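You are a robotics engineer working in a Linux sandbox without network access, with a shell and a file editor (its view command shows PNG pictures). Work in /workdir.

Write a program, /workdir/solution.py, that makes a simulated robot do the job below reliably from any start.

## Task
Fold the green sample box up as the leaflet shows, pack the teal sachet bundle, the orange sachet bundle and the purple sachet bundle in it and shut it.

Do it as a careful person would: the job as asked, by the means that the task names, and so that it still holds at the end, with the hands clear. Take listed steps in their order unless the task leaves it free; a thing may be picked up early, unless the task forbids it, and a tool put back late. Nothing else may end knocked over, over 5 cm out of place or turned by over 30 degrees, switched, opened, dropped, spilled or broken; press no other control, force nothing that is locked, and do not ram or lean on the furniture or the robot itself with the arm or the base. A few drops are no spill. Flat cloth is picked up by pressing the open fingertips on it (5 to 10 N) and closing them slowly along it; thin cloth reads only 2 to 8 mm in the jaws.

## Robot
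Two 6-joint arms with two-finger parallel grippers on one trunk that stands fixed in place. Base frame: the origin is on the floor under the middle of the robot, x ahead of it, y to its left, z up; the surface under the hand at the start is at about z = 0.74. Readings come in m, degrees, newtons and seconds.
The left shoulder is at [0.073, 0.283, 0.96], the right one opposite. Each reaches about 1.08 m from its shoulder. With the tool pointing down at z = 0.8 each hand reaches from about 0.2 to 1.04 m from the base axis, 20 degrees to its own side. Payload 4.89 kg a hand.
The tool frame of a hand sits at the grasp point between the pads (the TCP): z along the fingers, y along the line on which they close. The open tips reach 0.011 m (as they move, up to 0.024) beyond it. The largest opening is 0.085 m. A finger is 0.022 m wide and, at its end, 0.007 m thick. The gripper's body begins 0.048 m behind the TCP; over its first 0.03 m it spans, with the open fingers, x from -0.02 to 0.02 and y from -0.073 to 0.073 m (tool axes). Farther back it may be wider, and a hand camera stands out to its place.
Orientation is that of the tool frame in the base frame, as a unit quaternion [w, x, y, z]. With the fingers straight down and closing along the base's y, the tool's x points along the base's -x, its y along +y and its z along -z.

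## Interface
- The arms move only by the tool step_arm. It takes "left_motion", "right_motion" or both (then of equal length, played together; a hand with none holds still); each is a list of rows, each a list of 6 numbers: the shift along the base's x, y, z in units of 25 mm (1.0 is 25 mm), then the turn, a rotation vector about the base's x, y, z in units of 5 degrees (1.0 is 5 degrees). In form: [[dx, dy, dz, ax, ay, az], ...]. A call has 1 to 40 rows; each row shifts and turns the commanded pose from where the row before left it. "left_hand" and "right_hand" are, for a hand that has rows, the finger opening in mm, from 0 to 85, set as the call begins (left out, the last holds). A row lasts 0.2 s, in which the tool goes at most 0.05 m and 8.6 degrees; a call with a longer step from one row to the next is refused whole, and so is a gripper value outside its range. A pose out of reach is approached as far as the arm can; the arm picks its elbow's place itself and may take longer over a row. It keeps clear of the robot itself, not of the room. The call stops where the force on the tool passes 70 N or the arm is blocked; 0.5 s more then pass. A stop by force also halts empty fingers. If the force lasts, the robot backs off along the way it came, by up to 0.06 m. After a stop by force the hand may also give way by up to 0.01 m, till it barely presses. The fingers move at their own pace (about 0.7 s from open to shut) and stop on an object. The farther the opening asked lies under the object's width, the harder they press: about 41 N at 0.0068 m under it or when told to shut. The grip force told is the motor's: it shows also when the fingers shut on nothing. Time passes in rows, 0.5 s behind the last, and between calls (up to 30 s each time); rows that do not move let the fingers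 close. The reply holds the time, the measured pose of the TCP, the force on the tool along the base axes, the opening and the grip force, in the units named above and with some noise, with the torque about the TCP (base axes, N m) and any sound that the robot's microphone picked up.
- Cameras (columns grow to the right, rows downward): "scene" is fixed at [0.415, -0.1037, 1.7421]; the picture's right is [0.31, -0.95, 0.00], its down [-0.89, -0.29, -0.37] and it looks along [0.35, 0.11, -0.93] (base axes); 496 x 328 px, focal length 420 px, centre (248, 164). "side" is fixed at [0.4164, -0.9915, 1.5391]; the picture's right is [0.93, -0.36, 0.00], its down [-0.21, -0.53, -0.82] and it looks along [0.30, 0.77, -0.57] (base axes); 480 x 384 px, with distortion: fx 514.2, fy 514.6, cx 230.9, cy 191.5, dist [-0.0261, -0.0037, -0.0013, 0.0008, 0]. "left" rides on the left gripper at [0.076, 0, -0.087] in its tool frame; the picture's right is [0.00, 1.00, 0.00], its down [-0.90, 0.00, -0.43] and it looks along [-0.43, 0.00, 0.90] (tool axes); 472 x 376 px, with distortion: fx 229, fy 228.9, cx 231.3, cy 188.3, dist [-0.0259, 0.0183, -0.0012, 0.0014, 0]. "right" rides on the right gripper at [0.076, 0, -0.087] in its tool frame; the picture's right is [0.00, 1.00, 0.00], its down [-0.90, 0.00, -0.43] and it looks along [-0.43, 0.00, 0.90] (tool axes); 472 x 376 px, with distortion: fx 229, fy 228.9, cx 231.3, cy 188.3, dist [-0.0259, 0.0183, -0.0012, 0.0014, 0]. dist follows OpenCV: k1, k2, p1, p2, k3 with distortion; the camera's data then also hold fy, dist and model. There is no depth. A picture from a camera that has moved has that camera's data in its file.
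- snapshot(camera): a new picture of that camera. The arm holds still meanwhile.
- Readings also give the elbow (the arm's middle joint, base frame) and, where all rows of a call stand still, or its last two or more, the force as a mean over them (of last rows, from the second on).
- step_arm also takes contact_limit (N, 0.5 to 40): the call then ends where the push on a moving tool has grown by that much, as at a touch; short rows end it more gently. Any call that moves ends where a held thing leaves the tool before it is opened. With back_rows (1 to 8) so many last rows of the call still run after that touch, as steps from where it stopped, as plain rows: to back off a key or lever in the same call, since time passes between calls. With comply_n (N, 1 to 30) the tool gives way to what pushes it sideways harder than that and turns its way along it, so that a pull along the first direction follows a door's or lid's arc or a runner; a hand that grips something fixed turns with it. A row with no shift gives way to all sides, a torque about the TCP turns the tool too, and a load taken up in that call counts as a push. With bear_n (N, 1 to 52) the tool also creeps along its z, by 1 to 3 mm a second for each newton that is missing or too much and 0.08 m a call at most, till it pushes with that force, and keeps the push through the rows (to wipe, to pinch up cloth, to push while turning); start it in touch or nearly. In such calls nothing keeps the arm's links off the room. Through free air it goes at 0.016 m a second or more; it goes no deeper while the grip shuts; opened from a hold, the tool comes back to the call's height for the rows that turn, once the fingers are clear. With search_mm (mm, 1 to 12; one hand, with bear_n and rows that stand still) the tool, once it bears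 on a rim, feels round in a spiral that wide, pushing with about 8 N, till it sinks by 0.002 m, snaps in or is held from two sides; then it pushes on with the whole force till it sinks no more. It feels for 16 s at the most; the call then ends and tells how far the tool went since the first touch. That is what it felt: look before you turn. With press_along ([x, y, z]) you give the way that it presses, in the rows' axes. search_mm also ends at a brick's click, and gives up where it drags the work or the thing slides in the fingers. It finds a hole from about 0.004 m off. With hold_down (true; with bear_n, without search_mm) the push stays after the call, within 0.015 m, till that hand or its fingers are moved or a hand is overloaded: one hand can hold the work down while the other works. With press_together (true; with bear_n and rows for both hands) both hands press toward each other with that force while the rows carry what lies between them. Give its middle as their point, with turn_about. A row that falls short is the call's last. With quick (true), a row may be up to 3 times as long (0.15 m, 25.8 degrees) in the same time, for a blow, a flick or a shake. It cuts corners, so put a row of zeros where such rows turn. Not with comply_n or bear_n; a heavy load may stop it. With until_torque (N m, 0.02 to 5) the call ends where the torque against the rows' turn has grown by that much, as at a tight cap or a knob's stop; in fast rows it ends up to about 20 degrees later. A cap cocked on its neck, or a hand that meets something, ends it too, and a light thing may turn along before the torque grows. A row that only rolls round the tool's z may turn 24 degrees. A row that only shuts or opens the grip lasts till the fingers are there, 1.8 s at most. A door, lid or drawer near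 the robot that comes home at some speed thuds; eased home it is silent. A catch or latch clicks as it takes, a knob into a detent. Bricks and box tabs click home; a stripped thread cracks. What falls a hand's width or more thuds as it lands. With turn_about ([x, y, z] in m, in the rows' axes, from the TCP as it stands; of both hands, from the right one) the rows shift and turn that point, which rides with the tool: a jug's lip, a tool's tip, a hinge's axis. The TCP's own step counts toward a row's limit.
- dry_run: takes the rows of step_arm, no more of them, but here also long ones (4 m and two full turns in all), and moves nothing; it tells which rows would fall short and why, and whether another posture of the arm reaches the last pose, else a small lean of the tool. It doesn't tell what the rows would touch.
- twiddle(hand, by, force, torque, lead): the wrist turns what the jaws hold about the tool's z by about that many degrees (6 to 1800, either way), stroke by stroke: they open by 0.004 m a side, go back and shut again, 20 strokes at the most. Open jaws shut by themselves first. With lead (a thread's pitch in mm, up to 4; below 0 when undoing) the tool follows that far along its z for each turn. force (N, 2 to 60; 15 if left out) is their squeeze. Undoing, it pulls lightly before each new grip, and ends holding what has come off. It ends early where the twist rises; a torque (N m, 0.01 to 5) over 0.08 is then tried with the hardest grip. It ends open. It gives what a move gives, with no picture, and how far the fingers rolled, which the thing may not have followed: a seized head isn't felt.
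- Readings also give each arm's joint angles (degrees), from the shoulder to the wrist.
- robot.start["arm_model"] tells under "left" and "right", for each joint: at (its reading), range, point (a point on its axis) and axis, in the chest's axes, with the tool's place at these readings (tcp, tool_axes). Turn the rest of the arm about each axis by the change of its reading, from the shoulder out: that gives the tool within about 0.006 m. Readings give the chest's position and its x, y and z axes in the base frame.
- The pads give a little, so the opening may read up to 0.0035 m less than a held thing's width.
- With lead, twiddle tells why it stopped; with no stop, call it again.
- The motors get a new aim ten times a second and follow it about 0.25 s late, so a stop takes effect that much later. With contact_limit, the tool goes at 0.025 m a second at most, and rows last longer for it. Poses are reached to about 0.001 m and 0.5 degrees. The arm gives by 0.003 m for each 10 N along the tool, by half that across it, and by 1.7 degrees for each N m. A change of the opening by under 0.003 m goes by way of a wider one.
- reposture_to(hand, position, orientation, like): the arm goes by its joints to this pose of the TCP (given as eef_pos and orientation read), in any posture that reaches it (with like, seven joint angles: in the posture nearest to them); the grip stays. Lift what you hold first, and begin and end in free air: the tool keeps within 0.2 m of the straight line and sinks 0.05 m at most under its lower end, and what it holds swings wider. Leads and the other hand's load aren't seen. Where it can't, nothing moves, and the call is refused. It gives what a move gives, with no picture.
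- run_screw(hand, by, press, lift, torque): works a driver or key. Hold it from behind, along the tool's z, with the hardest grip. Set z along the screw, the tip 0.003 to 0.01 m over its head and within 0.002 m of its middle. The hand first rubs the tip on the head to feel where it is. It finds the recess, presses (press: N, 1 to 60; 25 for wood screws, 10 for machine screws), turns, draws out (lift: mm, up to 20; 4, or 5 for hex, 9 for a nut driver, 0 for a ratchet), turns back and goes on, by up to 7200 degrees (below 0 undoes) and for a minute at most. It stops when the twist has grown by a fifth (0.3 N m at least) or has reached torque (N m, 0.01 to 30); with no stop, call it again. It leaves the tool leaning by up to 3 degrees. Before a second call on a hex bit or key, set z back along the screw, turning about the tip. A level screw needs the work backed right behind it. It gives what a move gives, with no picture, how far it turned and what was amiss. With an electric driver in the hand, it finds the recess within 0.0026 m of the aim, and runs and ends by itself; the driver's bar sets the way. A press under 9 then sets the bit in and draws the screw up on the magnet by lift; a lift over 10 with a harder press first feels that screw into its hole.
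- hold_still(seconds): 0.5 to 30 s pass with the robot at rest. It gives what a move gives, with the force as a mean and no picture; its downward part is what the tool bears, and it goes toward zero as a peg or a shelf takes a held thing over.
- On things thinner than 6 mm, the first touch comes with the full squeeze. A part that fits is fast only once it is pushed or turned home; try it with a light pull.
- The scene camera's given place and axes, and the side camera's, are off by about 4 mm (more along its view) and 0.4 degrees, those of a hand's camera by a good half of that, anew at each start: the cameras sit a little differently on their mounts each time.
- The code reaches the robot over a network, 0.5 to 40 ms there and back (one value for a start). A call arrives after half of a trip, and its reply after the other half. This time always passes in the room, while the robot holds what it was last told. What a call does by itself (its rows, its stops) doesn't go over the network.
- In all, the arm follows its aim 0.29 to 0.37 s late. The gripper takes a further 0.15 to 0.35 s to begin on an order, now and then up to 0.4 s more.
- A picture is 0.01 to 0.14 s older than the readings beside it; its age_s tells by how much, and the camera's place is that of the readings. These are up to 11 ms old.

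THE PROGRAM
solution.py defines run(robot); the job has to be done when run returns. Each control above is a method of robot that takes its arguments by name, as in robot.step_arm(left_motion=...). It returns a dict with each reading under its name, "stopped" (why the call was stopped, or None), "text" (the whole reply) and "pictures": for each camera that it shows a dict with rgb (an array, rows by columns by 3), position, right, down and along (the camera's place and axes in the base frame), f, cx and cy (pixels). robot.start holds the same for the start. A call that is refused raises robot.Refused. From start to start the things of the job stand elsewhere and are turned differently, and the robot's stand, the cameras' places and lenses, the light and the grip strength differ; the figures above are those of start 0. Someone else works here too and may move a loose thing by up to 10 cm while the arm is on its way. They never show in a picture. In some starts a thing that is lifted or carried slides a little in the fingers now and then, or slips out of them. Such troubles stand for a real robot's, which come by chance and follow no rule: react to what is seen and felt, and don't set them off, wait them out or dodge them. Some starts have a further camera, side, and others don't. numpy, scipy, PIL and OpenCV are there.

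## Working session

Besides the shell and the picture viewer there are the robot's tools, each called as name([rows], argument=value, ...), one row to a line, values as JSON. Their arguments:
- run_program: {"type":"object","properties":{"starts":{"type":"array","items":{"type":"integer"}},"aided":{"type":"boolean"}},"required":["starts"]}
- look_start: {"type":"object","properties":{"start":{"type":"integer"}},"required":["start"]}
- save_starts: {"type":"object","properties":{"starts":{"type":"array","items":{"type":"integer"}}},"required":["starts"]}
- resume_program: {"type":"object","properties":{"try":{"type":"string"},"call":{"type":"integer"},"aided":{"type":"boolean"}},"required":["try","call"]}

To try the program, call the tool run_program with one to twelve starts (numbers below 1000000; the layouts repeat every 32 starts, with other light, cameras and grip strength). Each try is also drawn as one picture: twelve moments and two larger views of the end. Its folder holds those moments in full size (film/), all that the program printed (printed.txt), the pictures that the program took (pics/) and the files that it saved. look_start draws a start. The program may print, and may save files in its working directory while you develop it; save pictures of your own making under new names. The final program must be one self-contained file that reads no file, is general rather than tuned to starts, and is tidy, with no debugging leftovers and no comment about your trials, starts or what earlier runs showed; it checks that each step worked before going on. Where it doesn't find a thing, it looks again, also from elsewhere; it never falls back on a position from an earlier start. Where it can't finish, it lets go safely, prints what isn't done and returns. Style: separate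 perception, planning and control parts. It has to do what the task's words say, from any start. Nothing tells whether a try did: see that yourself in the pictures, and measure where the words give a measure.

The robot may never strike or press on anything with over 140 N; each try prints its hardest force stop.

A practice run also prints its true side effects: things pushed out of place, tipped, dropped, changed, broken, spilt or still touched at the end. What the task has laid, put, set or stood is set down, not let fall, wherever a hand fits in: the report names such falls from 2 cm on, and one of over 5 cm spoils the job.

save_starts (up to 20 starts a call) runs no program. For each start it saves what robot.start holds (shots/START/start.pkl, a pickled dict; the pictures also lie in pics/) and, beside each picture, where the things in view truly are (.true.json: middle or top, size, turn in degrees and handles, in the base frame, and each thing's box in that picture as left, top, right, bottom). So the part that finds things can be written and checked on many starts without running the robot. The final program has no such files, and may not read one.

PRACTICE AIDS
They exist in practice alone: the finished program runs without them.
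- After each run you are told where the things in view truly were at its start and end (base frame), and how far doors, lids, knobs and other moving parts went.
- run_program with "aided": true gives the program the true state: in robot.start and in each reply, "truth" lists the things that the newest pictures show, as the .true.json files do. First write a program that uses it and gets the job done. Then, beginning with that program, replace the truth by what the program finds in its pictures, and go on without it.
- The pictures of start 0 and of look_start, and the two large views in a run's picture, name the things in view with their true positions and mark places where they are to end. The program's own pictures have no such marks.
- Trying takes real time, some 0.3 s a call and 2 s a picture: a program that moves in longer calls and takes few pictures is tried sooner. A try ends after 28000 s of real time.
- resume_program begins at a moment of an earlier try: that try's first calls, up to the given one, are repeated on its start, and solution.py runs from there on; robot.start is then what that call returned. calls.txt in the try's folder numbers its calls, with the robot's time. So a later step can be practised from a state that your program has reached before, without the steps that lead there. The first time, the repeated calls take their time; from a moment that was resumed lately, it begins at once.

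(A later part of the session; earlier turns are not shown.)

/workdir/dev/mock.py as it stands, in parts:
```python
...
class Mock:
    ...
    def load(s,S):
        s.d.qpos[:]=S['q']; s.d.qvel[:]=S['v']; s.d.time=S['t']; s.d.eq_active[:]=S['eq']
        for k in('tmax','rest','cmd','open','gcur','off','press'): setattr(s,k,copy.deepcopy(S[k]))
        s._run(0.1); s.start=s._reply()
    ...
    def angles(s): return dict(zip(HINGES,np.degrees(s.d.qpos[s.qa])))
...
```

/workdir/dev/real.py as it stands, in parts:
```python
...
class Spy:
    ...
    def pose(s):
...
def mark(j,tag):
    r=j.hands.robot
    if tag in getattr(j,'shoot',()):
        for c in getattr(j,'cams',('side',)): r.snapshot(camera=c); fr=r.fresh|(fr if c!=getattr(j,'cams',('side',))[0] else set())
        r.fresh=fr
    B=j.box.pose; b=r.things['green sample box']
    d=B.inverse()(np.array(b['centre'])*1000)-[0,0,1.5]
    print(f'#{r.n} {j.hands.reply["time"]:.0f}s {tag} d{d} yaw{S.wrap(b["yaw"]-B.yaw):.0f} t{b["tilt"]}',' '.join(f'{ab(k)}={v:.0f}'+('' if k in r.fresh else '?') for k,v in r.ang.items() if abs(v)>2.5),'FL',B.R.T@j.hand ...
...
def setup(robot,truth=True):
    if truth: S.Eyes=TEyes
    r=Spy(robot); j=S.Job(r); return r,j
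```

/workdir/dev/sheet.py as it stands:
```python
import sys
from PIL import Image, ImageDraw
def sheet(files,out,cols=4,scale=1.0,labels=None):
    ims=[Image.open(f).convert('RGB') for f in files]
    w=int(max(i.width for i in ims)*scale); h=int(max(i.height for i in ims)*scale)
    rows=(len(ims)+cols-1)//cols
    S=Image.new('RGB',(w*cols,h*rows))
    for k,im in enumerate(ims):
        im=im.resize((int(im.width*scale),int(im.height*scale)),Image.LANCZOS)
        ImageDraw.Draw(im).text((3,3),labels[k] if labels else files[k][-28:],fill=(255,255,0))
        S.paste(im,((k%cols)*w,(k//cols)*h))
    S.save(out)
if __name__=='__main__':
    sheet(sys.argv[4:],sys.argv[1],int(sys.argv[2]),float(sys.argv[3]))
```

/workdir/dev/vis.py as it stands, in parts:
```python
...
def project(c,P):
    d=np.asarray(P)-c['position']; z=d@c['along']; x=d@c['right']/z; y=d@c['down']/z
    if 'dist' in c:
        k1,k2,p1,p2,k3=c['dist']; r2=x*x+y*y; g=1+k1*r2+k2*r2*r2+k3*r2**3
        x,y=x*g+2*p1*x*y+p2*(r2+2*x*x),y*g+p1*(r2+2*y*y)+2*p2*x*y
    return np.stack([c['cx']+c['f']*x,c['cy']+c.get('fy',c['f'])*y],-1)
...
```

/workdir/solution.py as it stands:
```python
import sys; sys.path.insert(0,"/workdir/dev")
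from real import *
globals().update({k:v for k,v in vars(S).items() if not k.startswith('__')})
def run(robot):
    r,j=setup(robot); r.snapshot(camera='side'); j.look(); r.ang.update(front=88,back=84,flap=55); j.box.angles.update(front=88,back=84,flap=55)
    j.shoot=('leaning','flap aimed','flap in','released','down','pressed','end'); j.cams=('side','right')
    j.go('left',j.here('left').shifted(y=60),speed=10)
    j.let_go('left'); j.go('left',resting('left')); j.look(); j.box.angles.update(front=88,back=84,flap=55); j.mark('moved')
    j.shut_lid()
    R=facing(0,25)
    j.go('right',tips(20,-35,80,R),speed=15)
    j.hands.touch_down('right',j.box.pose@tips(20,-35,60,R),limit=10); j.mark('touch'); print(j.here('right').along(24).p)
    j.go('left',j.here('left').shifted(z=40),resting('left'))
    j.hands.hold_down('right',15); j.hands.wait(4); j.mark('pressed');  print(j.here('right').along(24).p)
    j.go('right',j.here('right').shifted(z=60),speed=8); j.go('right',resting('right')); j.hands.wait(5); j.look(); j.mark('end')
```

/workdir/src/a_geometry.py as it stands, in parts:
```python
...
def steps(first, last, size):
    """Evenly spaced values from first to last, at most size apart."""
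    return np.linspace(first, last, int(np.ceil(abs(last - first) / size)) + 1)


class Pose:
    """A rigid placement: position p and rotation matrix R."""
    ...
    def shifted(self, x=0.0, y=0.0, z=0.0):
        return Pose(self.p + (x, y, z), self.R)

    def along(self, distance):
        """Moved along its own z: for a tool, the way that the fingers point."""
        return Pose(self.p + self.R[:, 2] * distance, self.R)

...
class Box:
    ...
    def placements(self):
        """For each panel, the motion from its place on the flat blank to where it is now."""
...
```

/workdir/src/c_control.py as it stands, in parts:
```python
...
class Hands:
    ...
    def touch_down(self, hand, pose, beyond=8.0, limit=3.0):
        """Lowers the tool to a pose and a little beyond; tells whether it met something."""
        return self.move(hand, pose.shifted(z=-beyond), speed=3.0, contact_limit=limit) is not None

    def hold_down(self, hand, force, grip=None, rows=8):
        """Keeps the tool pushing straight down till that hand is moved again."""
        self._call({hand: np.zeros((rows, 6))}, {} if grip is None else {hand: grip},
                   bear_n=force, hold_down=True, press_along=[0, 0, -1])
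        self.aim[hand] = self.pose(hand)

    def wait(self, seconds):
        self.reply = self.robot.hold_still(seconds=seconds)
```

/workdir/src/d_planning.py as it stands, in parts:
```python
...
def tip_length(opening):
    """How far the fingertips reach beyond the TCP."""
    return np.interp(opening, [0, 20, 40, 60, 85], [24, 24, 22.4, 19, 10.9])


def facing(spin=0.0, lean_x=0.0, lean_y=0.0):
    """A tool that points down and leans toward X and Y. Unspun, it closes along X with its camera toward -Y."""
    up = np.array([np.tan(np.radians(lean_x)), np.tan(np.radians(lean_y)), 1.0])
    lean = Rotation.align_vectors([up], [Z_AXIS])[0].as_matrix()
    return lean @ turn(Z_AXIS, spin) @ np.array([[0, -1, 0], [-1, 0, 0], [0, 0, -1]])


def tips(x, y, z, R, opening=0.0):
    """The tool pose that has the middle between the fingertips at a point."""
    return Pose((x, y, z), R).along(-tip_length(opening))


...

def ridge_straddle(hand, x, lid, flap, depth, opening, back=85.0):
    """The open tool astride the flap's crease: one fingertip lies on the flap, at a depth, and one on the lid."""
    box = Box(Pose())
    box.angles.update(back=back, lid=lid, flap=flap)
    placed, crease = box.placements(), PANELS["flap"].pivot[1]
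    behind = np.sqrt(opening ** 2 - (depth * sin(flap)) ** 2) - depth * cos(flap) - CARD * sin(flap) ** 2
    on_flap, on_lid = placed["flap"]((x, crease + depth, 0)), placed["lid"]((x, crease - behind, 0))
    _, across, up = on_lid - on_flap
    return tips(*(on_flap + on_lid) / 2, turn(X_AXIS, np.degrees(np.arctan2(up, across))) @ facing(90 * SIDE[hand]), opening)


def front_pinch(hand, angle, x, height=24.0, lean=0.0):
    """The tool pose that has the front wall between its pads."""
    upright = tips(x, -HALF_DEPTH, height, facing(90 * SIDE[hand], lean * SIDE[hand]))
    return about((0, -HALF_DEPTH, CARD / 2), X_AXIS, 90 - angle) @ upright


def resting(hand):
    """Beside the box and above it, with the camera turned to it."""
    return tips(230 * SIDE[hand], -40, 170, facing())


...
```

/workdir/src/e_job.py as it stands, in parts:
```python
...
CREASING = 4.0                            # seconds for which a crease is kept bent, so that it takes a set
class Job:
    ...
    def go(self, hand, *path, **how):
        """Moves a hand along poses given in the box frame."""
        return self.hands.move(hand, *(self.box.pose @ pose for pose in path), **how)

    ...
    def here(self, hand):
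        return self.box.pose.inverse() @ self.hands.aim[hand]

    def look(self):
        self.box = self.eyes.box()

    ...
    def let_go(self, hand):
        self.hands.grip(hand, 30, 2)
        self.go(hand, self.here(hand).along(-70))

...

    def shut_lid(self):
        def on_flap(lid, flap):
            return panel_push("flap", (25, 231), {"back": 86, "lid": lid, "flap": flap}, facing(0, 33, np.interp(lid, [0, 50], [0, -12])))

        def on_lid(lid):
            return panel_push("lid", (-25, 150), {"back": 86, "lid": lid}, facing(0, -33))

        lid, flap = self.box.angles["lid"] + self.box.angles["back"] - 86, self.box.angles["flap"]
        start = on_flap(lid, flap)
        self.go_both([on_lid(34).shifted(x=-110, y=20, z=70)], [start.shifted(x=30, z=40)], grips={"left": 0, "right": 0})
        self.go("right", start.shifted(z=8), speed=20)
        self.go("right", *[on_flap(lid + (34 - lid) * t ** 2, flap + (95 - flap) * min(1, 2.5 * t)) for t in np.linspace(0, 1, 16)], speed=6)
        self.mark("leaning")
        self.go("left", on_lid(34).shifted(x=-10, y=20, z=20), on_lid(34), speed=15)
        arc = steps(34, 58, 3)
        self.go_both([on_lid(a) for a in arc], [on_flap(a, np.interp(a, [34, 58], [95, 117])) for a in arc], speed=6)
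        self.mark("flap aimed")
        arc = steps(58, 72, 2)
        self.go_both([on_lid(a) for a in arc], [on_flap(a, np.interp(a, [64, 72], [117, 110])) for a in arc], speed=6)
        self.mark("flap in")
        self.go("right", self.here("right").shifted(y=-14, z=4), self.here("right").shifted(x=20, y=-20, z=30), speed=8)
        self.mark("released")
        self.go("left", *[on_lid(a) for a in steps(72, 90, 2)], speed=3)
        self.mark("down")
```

View /workdir/dev/a.png

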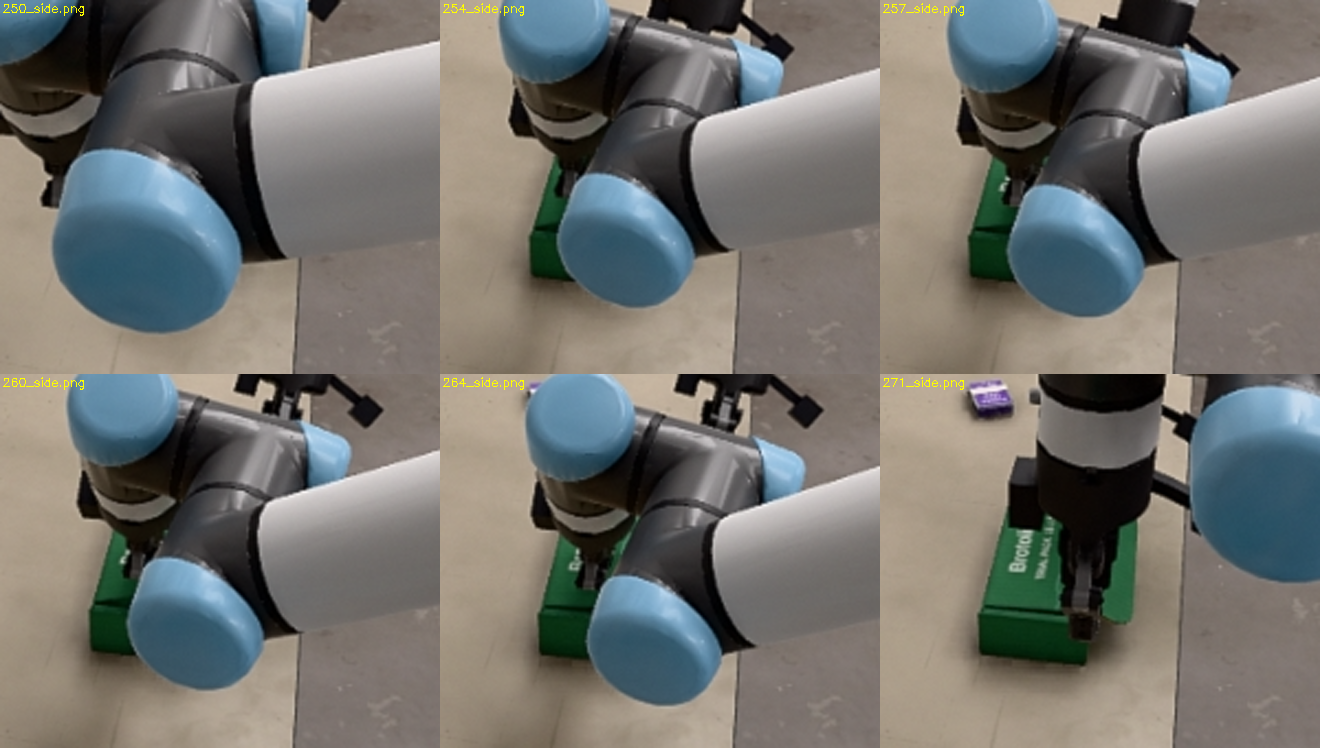

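```bash
cd /workdir; python3 - <<'E'
s=open('src/d_planning.py').read()
i=s.index('def ridge_straddle'); k=s.index('def front_pinch')
s=s[:i]+'''def panel_press(name, point, angles, R):
    """The pose of the shut tool that rests on the outside of a panel, with the middle of its tip over a point."""
    box = Box(Pose())
    box.angles.update(angles)
    placed = box.placements()[name]
    x, y, z = np.abs(R.T @ placed.R[:, 2])
    return Pose(placed((*point, -11 * x - 5 * y - 4 * np.hypot(y, z))), R).along(4 - tip_length(0))


'''+s[k:]
open('src/d_planning.py','w').write(s)
s=open('src/e_job.py').read()
i=s.index('        def on_flap'); k=s.index('        lid, flap = self.box.angles["lid"] + self.box.angles["back"] - 86')
s=s[:i]+'''        def on_flap(lid, flap):
            rolled = np.interp(lid + flap, [50, 180], [38, 24])
            return panel_press("flap", (25, 206 + rolled), {"back": 86, "lid": lid, "flap": flap}, facing(90, 30, np.interp(lid, [0, 50], [0, -15])))

        def on_lid(lid):
            return panel_press("lid", (-25, 150 + (90 - lid) / 9), {"back": 86, "lid": lid}, facing(-90, -30))

'''+s[k:]
open('src/e_job.py','w').write(s)
E
sed -i "s/j.cams=('side','right')/j.cams=('scene','right')/" solution.py
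```

```text
(no output)
```

resume_program(try="029_start22", call=195, aided=true)

```text
start 22: the program ran to its end; ended at 457 s after 38 calls; force stops 0; side effects: none; picture: runs/034_start22/film.png
truly, at the start (base frame, m): green sample box middle [0.752, -0.021, 0.741], turned -67.0 degrees; teal sachet bundle middle [0.996, 0.259, 0.751], turned 124.0 degrees; green sample box inside top [0.756, -0.02, 0.743], turned -67.0 degrees; orange sachet bundle middle [0.826, 0.293, 0.751], turned -156.0 degrees; purple sachet bundle middle [0.91, -0.363, 0.751], turned 117.0 degrees; green sample box left inner wall middle [0.675, 0.16, 0.741], turned to 0.0 degrees (shut 90.0, open 0.0); green sample box left wall top middle [0.686, 0.132, 0.741], turned to 0.0 degrees (shut 90.0, open 0.0); green sample box left front ear middle [0.631, 0.065, 0.741], turned to -0.0 degrees (shut 90.0, open 0.0); green sample box left outer wall middle [0.698, 0.104, 0.741], turned to -0.0 degrees (shut 90.0, open 0.0); green sample box left back ear middle [0.773, 0.126, 0.741], turned to 0.0 degrees (shut 90.0, open 0.0); green sample box right front ear middle [0.731, -0.169, 0.741], turned to -0.0 degrees (shut 90.0, open 0.0); green sample box right inner wall middle [0.829, -0.202, 0.741], turned to 0.0 degrees (shut 90.0, open 0.0); green sample box right wall top middle [0.818, -0.175, 0.741], turned to 0.0 degrees (shut 90.0, open 0.0); green sample box right outer wall middle [0.805, -0.146, 0.741], turned to -0.0 degrees (shut 90.0, open 0.0); green sample box left lid wing middle [0.85, 0.148, 0.741], turned to 0.0 degrees (shut 90.0, open 0.0); green sample box front wall middle [0.679, -0.052, 0.741], turned to 0.0 degrees (shut 90.0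, open 0.0)
truly, at the end (base frame, m): green sample box middle [0.769, 0.012, 0.741], turned -80.0 degrees; teal sachet bundle middle [0.996, 0.259, 0.751], turned 124.0 degrees; green sample box inside top [0.773, 0.013, 0.743], turned -80.0 degrees; orange sachet bundle middle [0.826, 0.293, 0.751], turned -156.0 degrees; purple sachet bundle middle [0.91, -0.363, 0.751], turned 117.0 degrees; green sample box left lid wing middle [0.749, 0.108, 0.809], turned to 87.8 degrees (shut 90.0, open 0.0); green sample box left wall top middle [0.751, 0.116, 0.796], turned to 92.7 degrees (shut 90.0, open 0.0); green sample box right lid wing middle [0.784, -0.084, 0.809], turned to 87.8 degrees (shut 90.0, open 0.0); green sample box right wall top middle [0.788, -0.091, 0.796], turned to 92.2 degrees (shut 90.0, open 0.0); green sample box left outer wall middle [0.75, 0.119, 0.769], turned to 89.5 degrees (shut 90.0, open 0.0); green sample box left front ear middle [0.721, 0.11, 0.768], turned to 89.4 degrees (shut 90.0, open 0.0); green sample box left inner wall middle [0.751, 0.112, 0.769], turned to 86.5 degrees (shut 90.0, open 0.0); green sample box right front ear middle [0.759, -0.096, 0.768], turned to 89.4 degrees (shut 90.0, open 0.0); green sample box right outer wall middle [0.789, -0.095, 0.769], turned to 89.5 degrees (shut 90.0, open 0.0); green sample box right inner wall middle [0.787, -0.087, 0.77], turned to 87.0 degrees (shut 90.0, open 0.0); green sample box right back ear middle [0.816, -0.086, 0.767], turned to 89.4 degrees (shut 90.0, open 0.0)
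truly, parts that move: green sample box left inner wall turns from 90 (shut) to 0 (open) degrees: 0 at the start, 0 to 86.5 on the way, 86.5 at the end; green sample box left wall top turns from 90 (shut) to 0 (open) degrees: 0 at the start, 0 to 92.9 on the way, 92.7 at the end; green sample box left front ear turns from 90 (shut) to 0 (open) degrees: -0 at the start, -0 to 89.4 on the way, 89.4 at the end; green sample box left outer wall turns from 90 (shut) to 0 (open) degrees: -0 at the start, -0 to 89.5 on the way, 89.5 at the end; green sample box left back ear turns from 90 (shut) to 0 (open) degrees: 0 at the start, 0 to 89.4 on the way, 89.4 at the end; green sample box right front ear turns from 90 (shut) to 0 (open) degrees: -0 at the start, -0 to 89.4 on the way, 89.4 at the end; green sample box right inner wall turns from 90 (shut) to 0 (open) degrees: 0 at the start, 0 to 87 on the way, 87 at the end; green sample box right wall top turns from 90 (shut) to 0 (open) degrees: 0 at the start, 0 to 92.4 on the way, 92.2 at the end
#7 410s moved d[ 0.3 -0.  -0.5] yaw-0 t0 front=88? back=84? flap=55? lfe=89 lbe=89 lo=89 lt=93 li=86 lw=85 rfe=89 ro=89 rt=92 ri=87 rw=84 FL [0.7 0.1 0.3] FR [ 0.7 -0.   0.6] sp235
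#12 420s leaning d[ 3.3 -0.1 -0.5] yaw-0 t0 front=88 back=91 lid=26 flap=97 lfe=89? lbe=89? lo=89? lt=93 li=86? lw=85 rfe=89 ro=90 rt=92 ri=87 rw=84 FL [-0.1  0.1  0.3] FR [ 1.1 -0.8  4.7] sp101
#16 425s flap aimed d[ 0.6 14.   0.5] yaw8 t0 front=88 back=91 lid=53 flap=92 lfe=89? lbe=89? lo=90 lt=93 li=86 lw=88 rfe=89 ro=90? rt=92 ri=87? rw=88 FL [-0.2  1.2  0.1] FR [0.9 0.1 1.1] sp122
#19 428s flap in d[-1.4 17.  -0.5] yaw10 t0 front=88 back=91 lid=68 flap=76 lfe=89 lbe=89? lo=90 lt=93 li=86 lw=88 rfe=89 ro=90? rt=92? ri=87? rw=88 FL [0.7 1.3 1.5] FR [ 0.2 -0.9  0. ] sp158
#22 430s released d[-2.4 16.  -0.5] yaw10 t0 front=88 back=91 lid=67 flap=59 lfe=89 lbe=89? lo=90 lt=93 li=86 lw=88 rfe=89 ro=90? rt=92? ri=87? rw=88 FL [0.  0.7 1.4] FR [ 1.2  0.3 -1. ] sp277
#25 432s down d[-4.4 15.1 -0.5] yaw10 t0 front=88 back=91 lid=83 flap=57 lfe=89 lbe=89? lo=90 lt=93 li=86 lw=89 rfe=89 ro=90? rt=92 ri=87? rw=88? FL [-0.4  0.1  4.5] FR [-0.2 -0.1  0.2] sp166
#27 438s touch d[-4.4 15.1 -0.5] yaw10 t0 front=88 back=91 lid=85 flap=42 lfe=89 lbe=89? lo=90 lt=93 li=86 lw=89 rfe=89? ro=90? rt=92 ri=87? rw=89 FL [-0.3  0.2  1.7] FR [ 1.1 -0.   2.9] sp194
[ 20.8 -34.9  65.8]
#32 448s pressed d[-4.4 15.1 -0.5] yaw10 t0 front=88 back=91 lid=86 flap=30 lfe=89? lbe=89? lo=90? lt=93? li=86? lw=89 rfe=89 rbe=89 ro=90 rt=92 ri=87 rw=89 FL [-0.1  0.   0.1] FR [ 0.7 -3.  14.1] sp167
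[ 20.7 -35.   63.3]
#38 457s end d[ 0.3 -0.4 -0.5] yaw-0 t0 front=88? back=91? lid=54? flap=47? lfe=89 lbe=89? lo=90 lt=93 li=86 lw=88 rfe=89 rbe=89 ro=90 rt=92 ri=87 rw=88 FL [-0.  -0.  -0.1] FR [ 0.1 -0.1  0. ] sp188
```

```bash
cd /workdir; python3 - <<'E'
s=open('src/d_planning.py').read()
i=s.index('def panel_press'); k=s.index('def front_pinch')
s=s[:i]+'''def lid_frames(tilt, flap):
    """The placements of the panels when the lid leans forward by tilt from the upright."""
    box = Box(Pose())
    box.angles.update(back=90, lid=tilt, flap=flap)
    return box.placements()


def flap_press(hand, tilt, flap, opening):
    """The upright open tool with its front fingertip on the flap, on which the tip rolls as the flap turns."""
    rolled = np.interp(tilt + flap, [50, 146], [41, 31])
    touch = lid_frames(tilt, flap)["flap"]((0, PANELS["flap"].pivot[1] + rolled, -3.5))
    return tips(*touch, facing(90 * SIDE[hand]), opening).shifted(y=opening / 2 + 3.5, z=-3.5)


def wedge_grip(hand, tilt, opening=36.0, flap=118.0):
    """The tool that has lid and flap between its fingertips, folded to a wedge."""
    half = (180 - flap) / 2
    ridge = lid_frames(tilt, flap)["lid"]((0, PANELS["flap"].pivot[1], CARD / 2))
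    depth = (opening / 2 * cos(half) - CARD / 2) / sin(half)
    return tips(*ridge, facing(90 * SIDE[hand], 0, half - tilt), opening).along(depth)


def lid_press(hand, tilt, lean, opening=36.0):
    """The open tool with the inner edge of its rear fingertip on the lid."""
    R = facing(90 * SIDE[hand], 0, lean)
    touch = lid_frames(tilt, 0)["lid"]((0, PANELS["flap"].pivot[1] - 32, 0))
    return tips(*(touch + opening / 2 * np.array([0, -cos(lean), sin(lean)])), R, opening)


'''+s[k:]
open('src/d_planning.py','w').write(s)
s=open('src/e_job.py').read()
i=s.index('    def shut_lid')
s=s[:i]+'''    def shut_lid(self, hand):
        tilt, flap = self.box.angles["lid"] + self.box.angles["back"] - 90, self.box.angles["flap"]
        path = [flap_press(hand, tilt + (28 - tilt) * t ** 2, flap + (118 - flap) * t, 50) for t in np.linspace(0, 1, 16)]
        self.go(hand, path[0].shifted(z=45), grip=50)
        self.go(hand, path[0].shifted(z=10), *path, speed=7)
        self.mark("leaning")
        self.go(hand, *[wedge_grip(hand, 28)] * 3, grip=36, speed=4)
        self.mark("wedged")
        self.go(hand, *[wedge_grip(hand, angle) for angle in steps(28, 68, 3)])
        self.mark("flap in")
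        self.go(hand, *[lid_press(hand, 68 + 9 * t, -37 + 47 * t) for t in np.linspace(0, 1, 9)])
        self.mark("released")
        self.go(hand, *[lid_press(hand, angle, 10) for angle in steps(77, 91, 2)], speed=3)
        self.hands.wait(CREASING - 1)
        self.mark("down")
        self.go(hand, self.here(hand).shifted(z=35), speed=6)
        self.mark("lifted")
'''
open('src/e_job.py','w').write(s)
E
cat > solution.py <<'E'
import sys; sys.path.insert(0,"/workdir/dev")
from real import *
globals().update({k:v for k,v in vars(S).items() if not k.startswith('__')})
def run(robot):
    r,j=setup(robot); r.snapshot(camera='side'); j.look(); r.ang.update(front=88,back=84,flap=55); j.box.angles.update(front=88,back=84,flap=55)
    j.shoot=('leaning','wedged','flap in','released','down','lifted','pressed','end'); j.cams=('side','right')
    j.go('left',j.here('left').shifted(y=60),speed=10)
    j.let_go('left'); j.go('left',resting('left').shifted(x=-150,y=-150)); j.look(); j.box.angles.update(front=88,back=84,flap=55); j.mark('moved')
    j.shut_lid('right')
    R=facing(90,0)
    j.go('right',tips(0,-35,80,R),speed=15,grip=0)
    j.hands.touch_down('right',j.box.pose@tips(0,-35,60,R),limit=10); j.mark('touch'); print(j.here('right').along(24).p)
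    j.hands.hold_down('right',15); j.hands.wait(4); j.mark('pressed');  print(j.here('right').along(24).p)
    j.go('right',j.here('right').shifted(z=60),speed=8); j.go('right',resting('right')); j.hands.wait(25); j.look(); j.mark('end')
E
```

```text
(no output)
```

resume_program(try="029_start22", call=195, aided=true)

```text
start 22: the program ran to its end; ended at 476 s after 40 calls; force stops 0; side effects: none; picture: runs/035_start22/film.png
truly, at the start (base frame, m): green sample box middle [0.752, -0.021, 0.741], turned -67.0 degrees; teal sachet bundle middle [0.996, 0.259, 0.751], turned 124.0 degrees; green sample box inside top [0.756, -0.02, 0.743], turned -67.0 degrees; orange sachet bundle middle [0.826, 0.293, 0.751], turned -156.0 degrees; purple sachet bundle middle [0.91, -0.363, 0.751], turned 117.0 degrees; green sample box left inner wall middle [0.675, 0.16, 0.741], turned to 0.0 degrees (shut 90.0, open 0.0); green sample box left wall top middle [0.686, 0.132, 0.741], turned to 0.0 degrees (shut 90.0, open 0.0); green sample box left front ear middle [0.631, 0.065, 0.741], turned to -0.0 degrees (shut 90.0, open 0.0); green sample box left outer wall middle [0.698, 0.104, 0.741], turned to -0.0 degrees (shut 90.0, open 0.0); green sample box left back ear middle [0.773, 0.126, 0.741], turned to 0.0 degrees (shut 90.0, open 0.0); green sample box right front ear middle [0.731, -0.169, 0.741], turned to -0.0 degrees (shut 90.0, open 0.0); green sample box right inner wall middle [0.829, -0.202, 0.741], turned to 0.0 degrees (shut 90.0, open 0.0); green sample box right wall top middle [0.818, -0.175, 0.741], turned to 0.0 degrees (shut 90.0, open 0.0); green sample box right outer wall middle [0.805, -0.146, 0.741],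 turned to -0.0 degrees (shut 90.0, open 0.0); green sample box left lid wing middle [0.85, 0.148, 0.741], turned to 0.0 degrees (shut 90.0, open 0.0); green sample box front wall middle [0.679, -0.052, 0.741], turned to 0.0 degrees (shut 90.0, open 0.0)
truly, at the end (base frame, m): green sample box middle [0.756, 0.008, 0.741], turned -89.0 degrees; teal sachet bundle middle [0.996, 0.259, 0.751], turned 124.0 degrees; green sample box inside top [0.76, 0.008, 0.743], turned -89.0 degrees; orange sachet bundle middle [0.826, 0.293, 0.751], turned -156.0 degrees; purple sachet bundle middle [0.91, -0.363, 0.751], turned 117.0 degrees; green sample box right wall top middle [0.757, -0.097, 0.796], turned to 92.1 degrees (shut 90.0, open 0.0); green sample box right front ear middle [0.725, -0.097, 0.77], turned to 89.4 degrees (shut 90.0, open 0.0); green sample box right outer wall middle [0.757, -0.1, 0.769], turned to 89.5 degrees (shut 90.0, open 0.0); green sample box right lid wing middle [0.758, -0.089, 0.774], turned to 88.9 degrees (shut 90.0, open 0.0); green sample box right inner wall middle [0.757, -0.093, 0.77], turned to 87.2 degrees (shut 90.0, open 0.0); green sample box lid middle [0.757, 0.008, 0.794], turned to 91.5 degrees (shut 90.0, open 0.0); green sample box front wall middle [0.702, 0.008, 0.769], turned to 84.4 degrees (shut 90.0, open 0.0); green sample box tuck flap middle [0.707, 0.008, 0.768], turned to 87.9 degrees (shut 90.0, open 0.0); green sample box back wall middle [0.807, 0.009, 0.769], turned to 91.2 degrees (shut 90.0, open 0.0); green sample box left wall top middle [0.755, 0.113, 0.796], turned to 92.6 degrees (shut 90.0, open 0.0); green sample box left lid wing middle [0.756, 0.106, 0.774], turned to 88.9 degrees (shut 90.0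, open 0.0)
truly, parts that move: green sample box left inner wall turns from 90 (shut) to 0 (open) degrees: 0 at the start, 0 to 86.7 on the way, 86.7 at the end; green sample box left wall top turns from 90 (shut) to 0 (open) degrees: 0 at the start, 0 to 92.9 on the way, 92.6 at the end; green sample box left front ear turns from 90 (shut) to 0 (open) degrees: -0 at the start, -0 to 89.4 on the way, 89.4 at the end; green sample box left outer wall turns from 90 (shut) to 0 (open) degrees: -0 at the start, -0 to 89.5 on the way, 89.5 at the end; green sample box left back ear turns from 90 (shut) to 0 (open) degrees: 0 at the start, 0 to 89.4 on the way, 89.4 at the end; green sample box right front ear turns from 90 (shut) to 0 (open) degrees: -0 at the start, -0 to 89.4 on the way, 89.4 at the end; green sample box right inner wall turns from 90 (shut) to 0 (open) degrees: 0 at the start, 0 to 87.2 on the way, 87.2 at the end; green sample box right wall top turns from 90 (shut) to 0 (open) degrees: 0 at the start, 0 to 92.4 on the way, 92.1 at the end
#7 410s moved d[ 0.1 -0.3 -0.5] yaw0 t0 front=88 back=84 flap=55 lfe=89? lbe=89? lo=89? lt=93? li=86? lw=85 rfe=89 rbe=89 ro=89 rt=92 ri=87 rw=84 FL [0.8 0.2 0.3] FR [ 0.1 -0.6 -0.3] sp235
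#11 418s leaning d[ 0.1 -0.3 -0.5] yaw0 t0 front=88 back=91 lid=17 flap=115 lfe=89? lbe=89 lo=89? lt=93 li=87 lw=85 rfe=89? rbe=89? ro=90 rt=92 ri=87 rw=84 FL [ 0.2 -0.7 -0.6] FR [ 1.2 -1.1  2.4] sp4
#14 420s wedged d[ -0.1 -11.3  -0.5] yaw0 t0 front=88 back=91 lid=14 flap=125 lfe=89? lbe=89? lo=90 lt=93 li=87 lw=85 rfe=89? rbe=89? ro=90? rt=92 ri=87 rw=84 FL [-0.2  0.2 -0.1] FR [0.1 0.5 3.9] sp75
#17 424s flap in d[ 1.  -1.3 -0.5] yaw0 t0 front=88 back=91 lid=62 flap=120 lfe=89 lbe=89? lo=90? lt=93 li=87 lw=88 rfe=89 rbe=89? ro=90? rt=92 ri=87? rw=88 FL [ 0.8 -0.6 -0.6] FR [ 0.8 -0.8  2.9] sp75
   STOP stopped in row 7 (right hand): the held thing left the tool; the commanded pose is now the measured one
#21 427s released d[ 0.1 -0.3 -0.5] yaw0 t0 front=84 back=91 lid=76 flap=98 lfe=89 lbe=89? lo=90? lt=93 li=87 lw=88 rfe=89 rbe=89? ro=90? rt=92 ri=87? rw=88 FL [0.5 0.2 0.7] FR [-0.2 -0.6  3.2] sp83
#25 433s down d[ 0.1 -0.3 -0.5] yaw0 t0 front=84 back=91 lid=91 flap=89 lfe=89 lbe=89? lo=90? lt=93 li=87 lw=89 rfe=89 rbe=89? ro=90? rt=92 ri=87? rw=89 FL [-0.   0.2  0.1] FR [ 0.7 -0.5  3. ] sp83
#28 435s lifted d[ 0.1 -0.3 -0.5] yaw0 t0 front=84 back=91 lid=91 flap=89 lfe=89 lbe=89? lo=90? lt=93 li=87? lw=89 rfe=89 rbe=89? ro=90? rt=92 ri=87 rw=89 FL [-0.4  0.2 -0.5] FR [-0.1  0.2 -0.6] sp81
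#30 439s touch d[ 0.1 -0.3 -0.5] yaw0 t0 front=84 back=91 lid=91 flap=88 lfe=89 lbe=89? lo=90? lt=93 li=87? lw=89 rfe=89 rbe=89? ro=90? rt=92 ri=87 rw=89 FL [ 0.   0.4 -0.4] FR [-0.  -0.2  2.9] sp105
[ -0. -35.  52.]
#34 445s pressed d[ 0.1 -0.3 -0.5] yaw0 t0 front=84 back=91 lid=92 flap=88 lfe=89 lbe=89? lo=90? lt=93 li=87? lw=89 rfe=89 rbe=89? ro=90? rt=92 ri=87 rw=89 FL [ 0.  -0.  -0.2] FR [ 2.2 -3.7 15.8] sp999
[  0.  -34.4  53.5]
#40 476s end d[ 0.3 -0.3 -0.5] yaw0 t0 front=84 back=91 lid=92 flap=88 lfe=89? lbe=89? lo=90? lt=93 li=87? lw=89 rfe=89 rbe=89? ro=90 rt=92 ri=87 rw=89 FL [-0.  -0.   0.1] FR [-0.   0.1  0. ] sp120
```

```bash
cd /workdir; ls shots/3 shots/3/pics; python3 dev/sheet.py dev/a.png 4 0.8 $(for s in 1 2 3 5 7 8 9 10 12 14 17 19 23 26 28 31; do ls shots/$s/pics/*scene.png; done); python3 - <<'E'
import json,glob
for s in range(32):
    T={}
    for f in glob.glob(f'/workdir/shots/{s}/pics/*.true.json'):
        d=json.load(open(f)); d=d if isinstance(d,list) else d.get('things',d)
        for t in d: T[t['name']]=t
    if s==0: print([k for k in T]); print(T['teal sachet bundle'])
    print(s,' '.join(f"{n[0]}({T[n]['centre'][0]*1000:.0f},{T[n]['centre'][1]*1000:.0f},{T[n]['centre'][2]*1000:.0f}|{T[n]['yaw']:.0f})" for n in ('green sample box','teal sachet bundle','orange sachet bundle','purple sachet bundle') if n in T))
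E
```

```text
shots/3:
pics
start.pkl

shots/3/pics:
000_left.json
000_left.png
000_left.true.json
000_right.json
000_right.png
000_right.true.json
000_scene.json
000_scene.png
000_scene.true.json
000_side.json
000_side.png
000_side.true.json
['green sample box', 'teal sachet bundle', 'green sample box inside', 'orange sachet bundle', 'purple sachet bundle', 'green sample box right front ear', 'green sample box right inner wall', 'green sample box right wall top', 'green sample box right outer wall', 'green sample box right back ear', 'green sample box front wall', 'green sample box left inner wall', 'green sample box left wall top', 'green sample box left back ear', 'green sample box left outer wall', 'green sample box left lid wing']
{'name': 'teal sachet bundle', 'centre': [0.761, 0.212, 0.751], 'size': [0.069, 0.052, 0.022], 'yaw': -124.0, 'tilt': 0, 'foot_top_z': [0.74, 0.762], 'box': [128, 151, 180, 200]}
0 g(701,-52,741|-75) t(761,212,751|-124) o(944,346,751|16) p(915,-265,751|174)
1 g(722,-48,741|-81) t(781,330,751|-62) o(866,218,751|-179) p(883,-323,751|21)
2 g(808,-42,741|144) t(778,309,751|-162) o(905,241,751|114) p(874,-304,751|73)
3 g(754,-14,741|-65) t(778,306,751|-166) o(900,257,751|-47) p(664,-253,751|-149)
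4 g(801,-95,741|150) t(725,149,751|66) o(845,188,751|57) p(799,-408,751|6)
5 g(753,73,742|-105) t(849,364,751|-174) o(941,354,751|122) p(868,-220,751|-14)
6 g(825,-24,741|123) t(910,219,751|-58) o(914,360,751|-87) p(815,-368,751|136)
7 g(771,15,741|-47) t(776,346,751|-123) o(671,303,751|81) p(785,-318,751|-79)
8 g(723,3,741|-110) t(968,304,751|138) o(708,370,751|-2) p(945,-228,751|-155)
9 g(744,-15,741|-107) t(742,294,751|138) o(1002,347,751|84) p(852,-275,751|39)
10 g(754,-76,741|-84) t(961,222,751|21) o(847,176,751|88) p(759,-420,751|101)
11 g(884,83,741|97) t(794,381,751|85) o(723,278,751|-67) p(757,-340,751|-177)
12 g(866,-57,741|98) t(739,205,751|176) o(1051,52,751|165) p(897,-356,751|61)
13 g(861,36,741|93) t(664,304,751|96) o(843,400,751|-173) p(752,-336,751|71)
14 g(762,-119,741|-126) t(810,220,751|-48) o(692,202,751|-43) p(740,-434,751|-137)
15 g(858,-135,741|119) t(807,205,751|-75) o(823,313,751|137) p(864,-352,751|105)
16 g(709,105,741|-102) t(650,370,751|-169) o(1006,404,751|91) p(758,-312,751|-92)
17 g(876,-28,741|99) t(969,370,751|-29) o(712,174,751|18) p(827,-420,751|-151)
18 g(732,31,741|-67) t(656,353,751|-173) o(841,380,751|-101) p(924,-150,751|12)
19 g(787,-12,741|-60) t(755,269,751|120) o(836,389,751|-36) p(706,-437,751|-24)
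20 g(754,-66,741|-101) t(937,154,751|136) o(756,254,751|45) p(754,-370,751|30)
21 g(807,21,741|-91) t(954,249,751|-42) o(828,338,751|-64) p(851,-321,751|-83)
22 g(752,-21,741|-67) t(996,259,751|124) o(826,293,751|-156) p(910,-363,751|117)
23 g(747,-14,741|-115) t(731,385,751|-40) o(886,304,751|104) p(890,-397,751|179)
24 g(804,-250,741|98) t(759,296,751|-47) o(801,51,751|-94) p(1033,-403,751|115)
25 g(830,-106,741|51) t(894,212,751|-48) o(1040,194,751|-174) p(802,-335,751|21)
26 g(757,-49,741|-128) t(780,288,751|38) o(1011,248,751|-161) p(887,-429,751|-88)
27 g(774,-24,741|-83) t(708,262,751|49) o(1009,223,751|-148) p(887,-417,751|-66)
28 g(727,57,741|-86) t(907,413,751|140) o(923,306,751|-144) p(769,-236,751|-114)
29 g(858,-32,741|116) t(913,259,751|56) o(718,466,751|-119) p(797,-286,751|130)
30 g(731,-18,741|-82) t(992,413,751|130) o(839,353,751|4) p(775,-326,751|41)
31 g(755,-127,741|-75) t(801,169,751|97) o(925,164,751|-87) p(875,-413,751|-167)
```

View /workdir/dev/a.png

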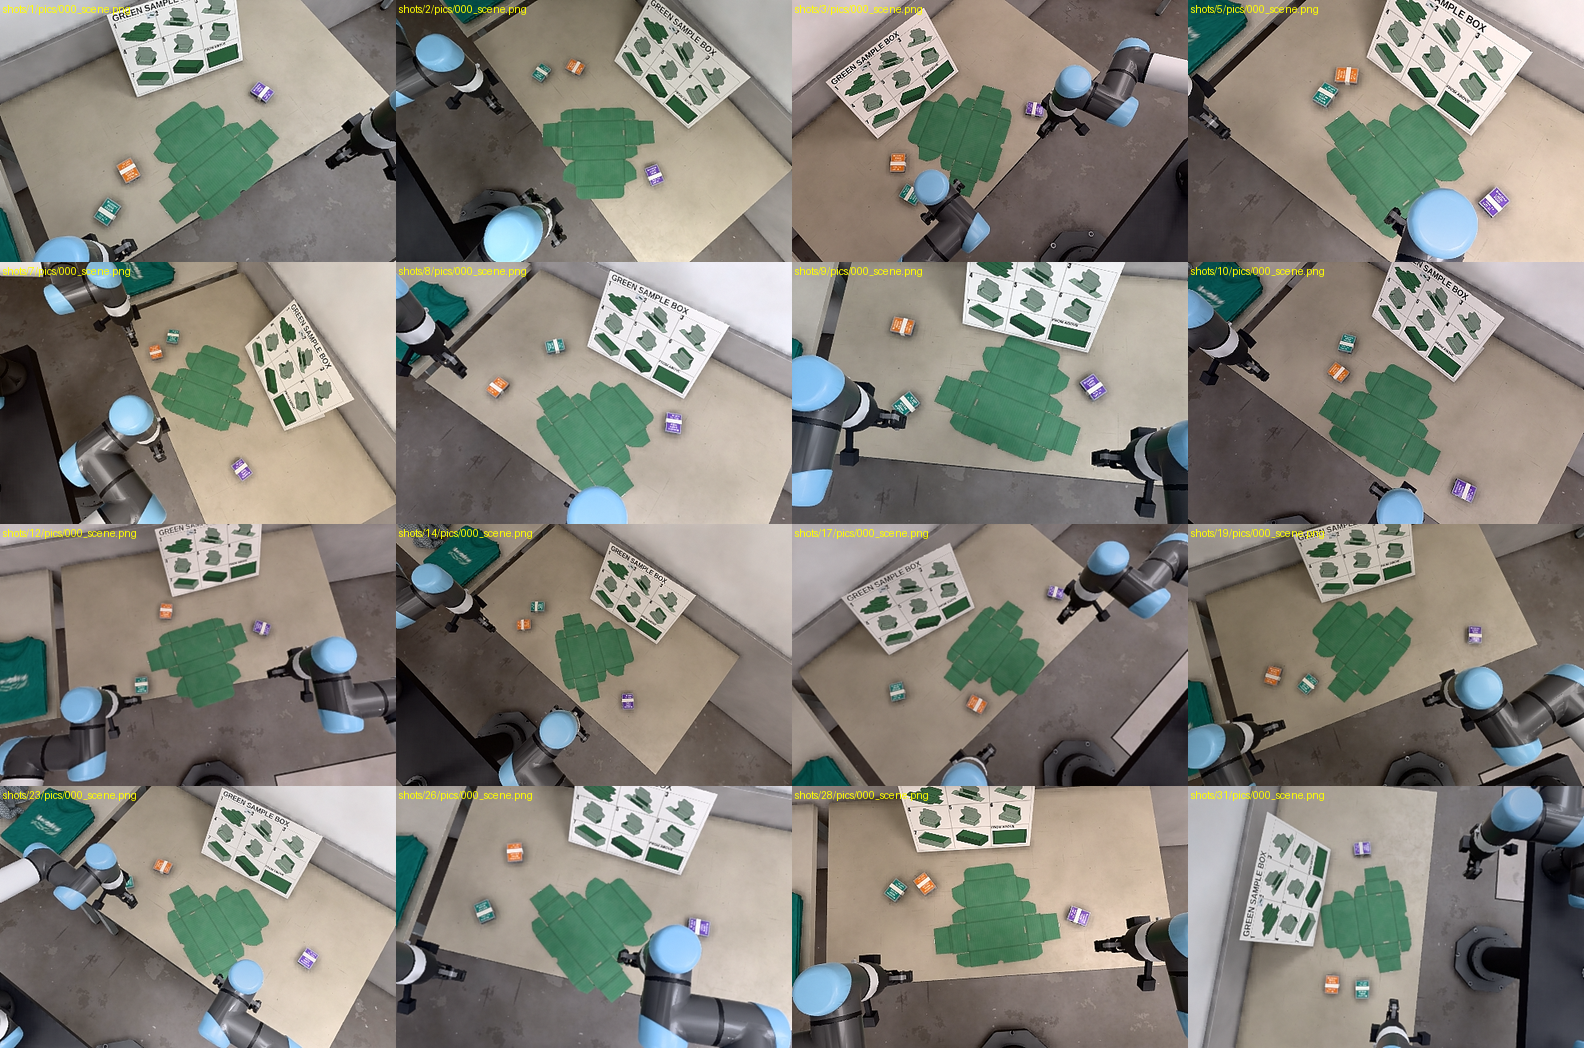

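```bash
cd /workdir; python3 - <<'E'
import json,glob,sys,numpy as np,cv2
sys.path.insert(0,'dev'); from vis import *
np.set_printoptions(precision=3,suppress=True,linewidth=200)
for cam in('scene','left','right'):
    A=[]
    for s in range(32):
        c=json.load(open(f'shots/{s}/pics/000_{cam}.json')); im=cv2.imread(f'shots/{s}/pics/000_{cam}.png'); A.append([c['f'],im.shape[1],im.shape[0],*c.get('dist',[0]*5)[:2]])
    print(cam,np.min(A,0),np.max(A,0))
print(c)
# colours
H={k:[] for k in 'gtop'}
for s in range(32):
    for cam in('scene','left','right'):
        c=load(f'shots/{s}/pics/000_{cam}.png'); d=json.load(open(f'shots/{s}/pics/000_{cam}.true.json')); d=d if isinstance(d,list) else d['things']
        hsv=cv2.cvtColor(c['rgb'].astype(np.float32)/255,cv2.COLOR_RGB2HSV)
        for t in d:
            if t['name'] in('green sample box','teal sachet bundle','orange sachet bundle','purple sachet bundle'):
                y=np.radians(t['yaw']); u,v=np.meshgrid(np.linspace(-.03,.03,20),np.linspace(-.022,.022,15))
                P=np.stack([t['centre'][0]+u*np.cos(y)-v*np.sin(y),t['centre'][1]+u*np.sin(y)+v*np.cos(y),0*u+(0.743 if t['name'][0]=='g' else .762)],-1).reshape(-1,3)
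                uv=np.round(project(c,P)).astype(int)
                if uv.min()<0 or uv[:,0].max()>=hsv.shape[1] or uv[:,1].max()>=hsv.shape[0]: continue
                p=hsv[uv[:,1],uv[:,0]]; p=p[(p[:,1]>.3)&(p[:,2]>.15)]
                if len(p)>100: H[t['name'][0]].append(np.median(p,0))
for k in H: print(k,len(H[k]),np.percentile(H[k],[0,3,50,97,100],axis=0).T.round(2).tolist())
E
ls runs/02[0-9]_start22/pics/*_{left,right}.png | wc -l
python3 dev/sheet.py dev/a.png 3 1.1 shots/{1,9,12}/pics/000_left.png shots/{5,14,26}/pics/000_right.png $(ls runs/035_start22/pics/*right.png | sed -n '1p;3p;8p')
```

```text
scene [267.6 496.  328.    0.    0. ] [450.6 496.  328.    0.    0. ]
left [229.    472.    376.     -0.026   0.018] [229.    472.    376.     -0.026   0.018]
right [229.    472.    376.     -0.026   0.018] [229.    472.    376.     -0.026   0.018]
{'position': [0.4343, -0.3054, 1.1227], 'right': [0.0006, 1.0, -0.0001], 'down': [0.9027, -0.0005, 0.4305], 'along': [0.4305, -0.0003, -0.9027], 'f': 229.0, 'cx': 231.3, 'cy': 188.3, 'fy': 228.9, 'dist': [-0.0259, 0.0183, -0.0012, 0.0014, 0], 'model': 'radial', 'age_s': 0.024}
g 89 [[112.68, 128.05, 142.37, 153.68, 163.48], [0.32, 0.36, 0.42, 0.52, 0.55], [0.38, 0.4, 0.49, 0.59, 0.63]]
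t 65 [[31.58, 160.91, 171.25, 178.73, 180.92], [0.37, 0.39, 0.46, 0.61, 0.7], [0.16, 0.34, 0.48, 0.65, 0.68]]
o 70 [[20.0, 21.07, 23.16, 26.86, 29.29], [0.47, 0.48, 0.6, 0.72, 0.74], [0.6, 0.62, 0.83, 0.96, 0.97]]
p 53 [[203.44, 252.62, 264.89, 273.12, 295.35], [0.33, 0.37, 0.45, 0.54, 0.6], [0.45, 0.49, 0.65, 0.82, 0.85]]
49
```

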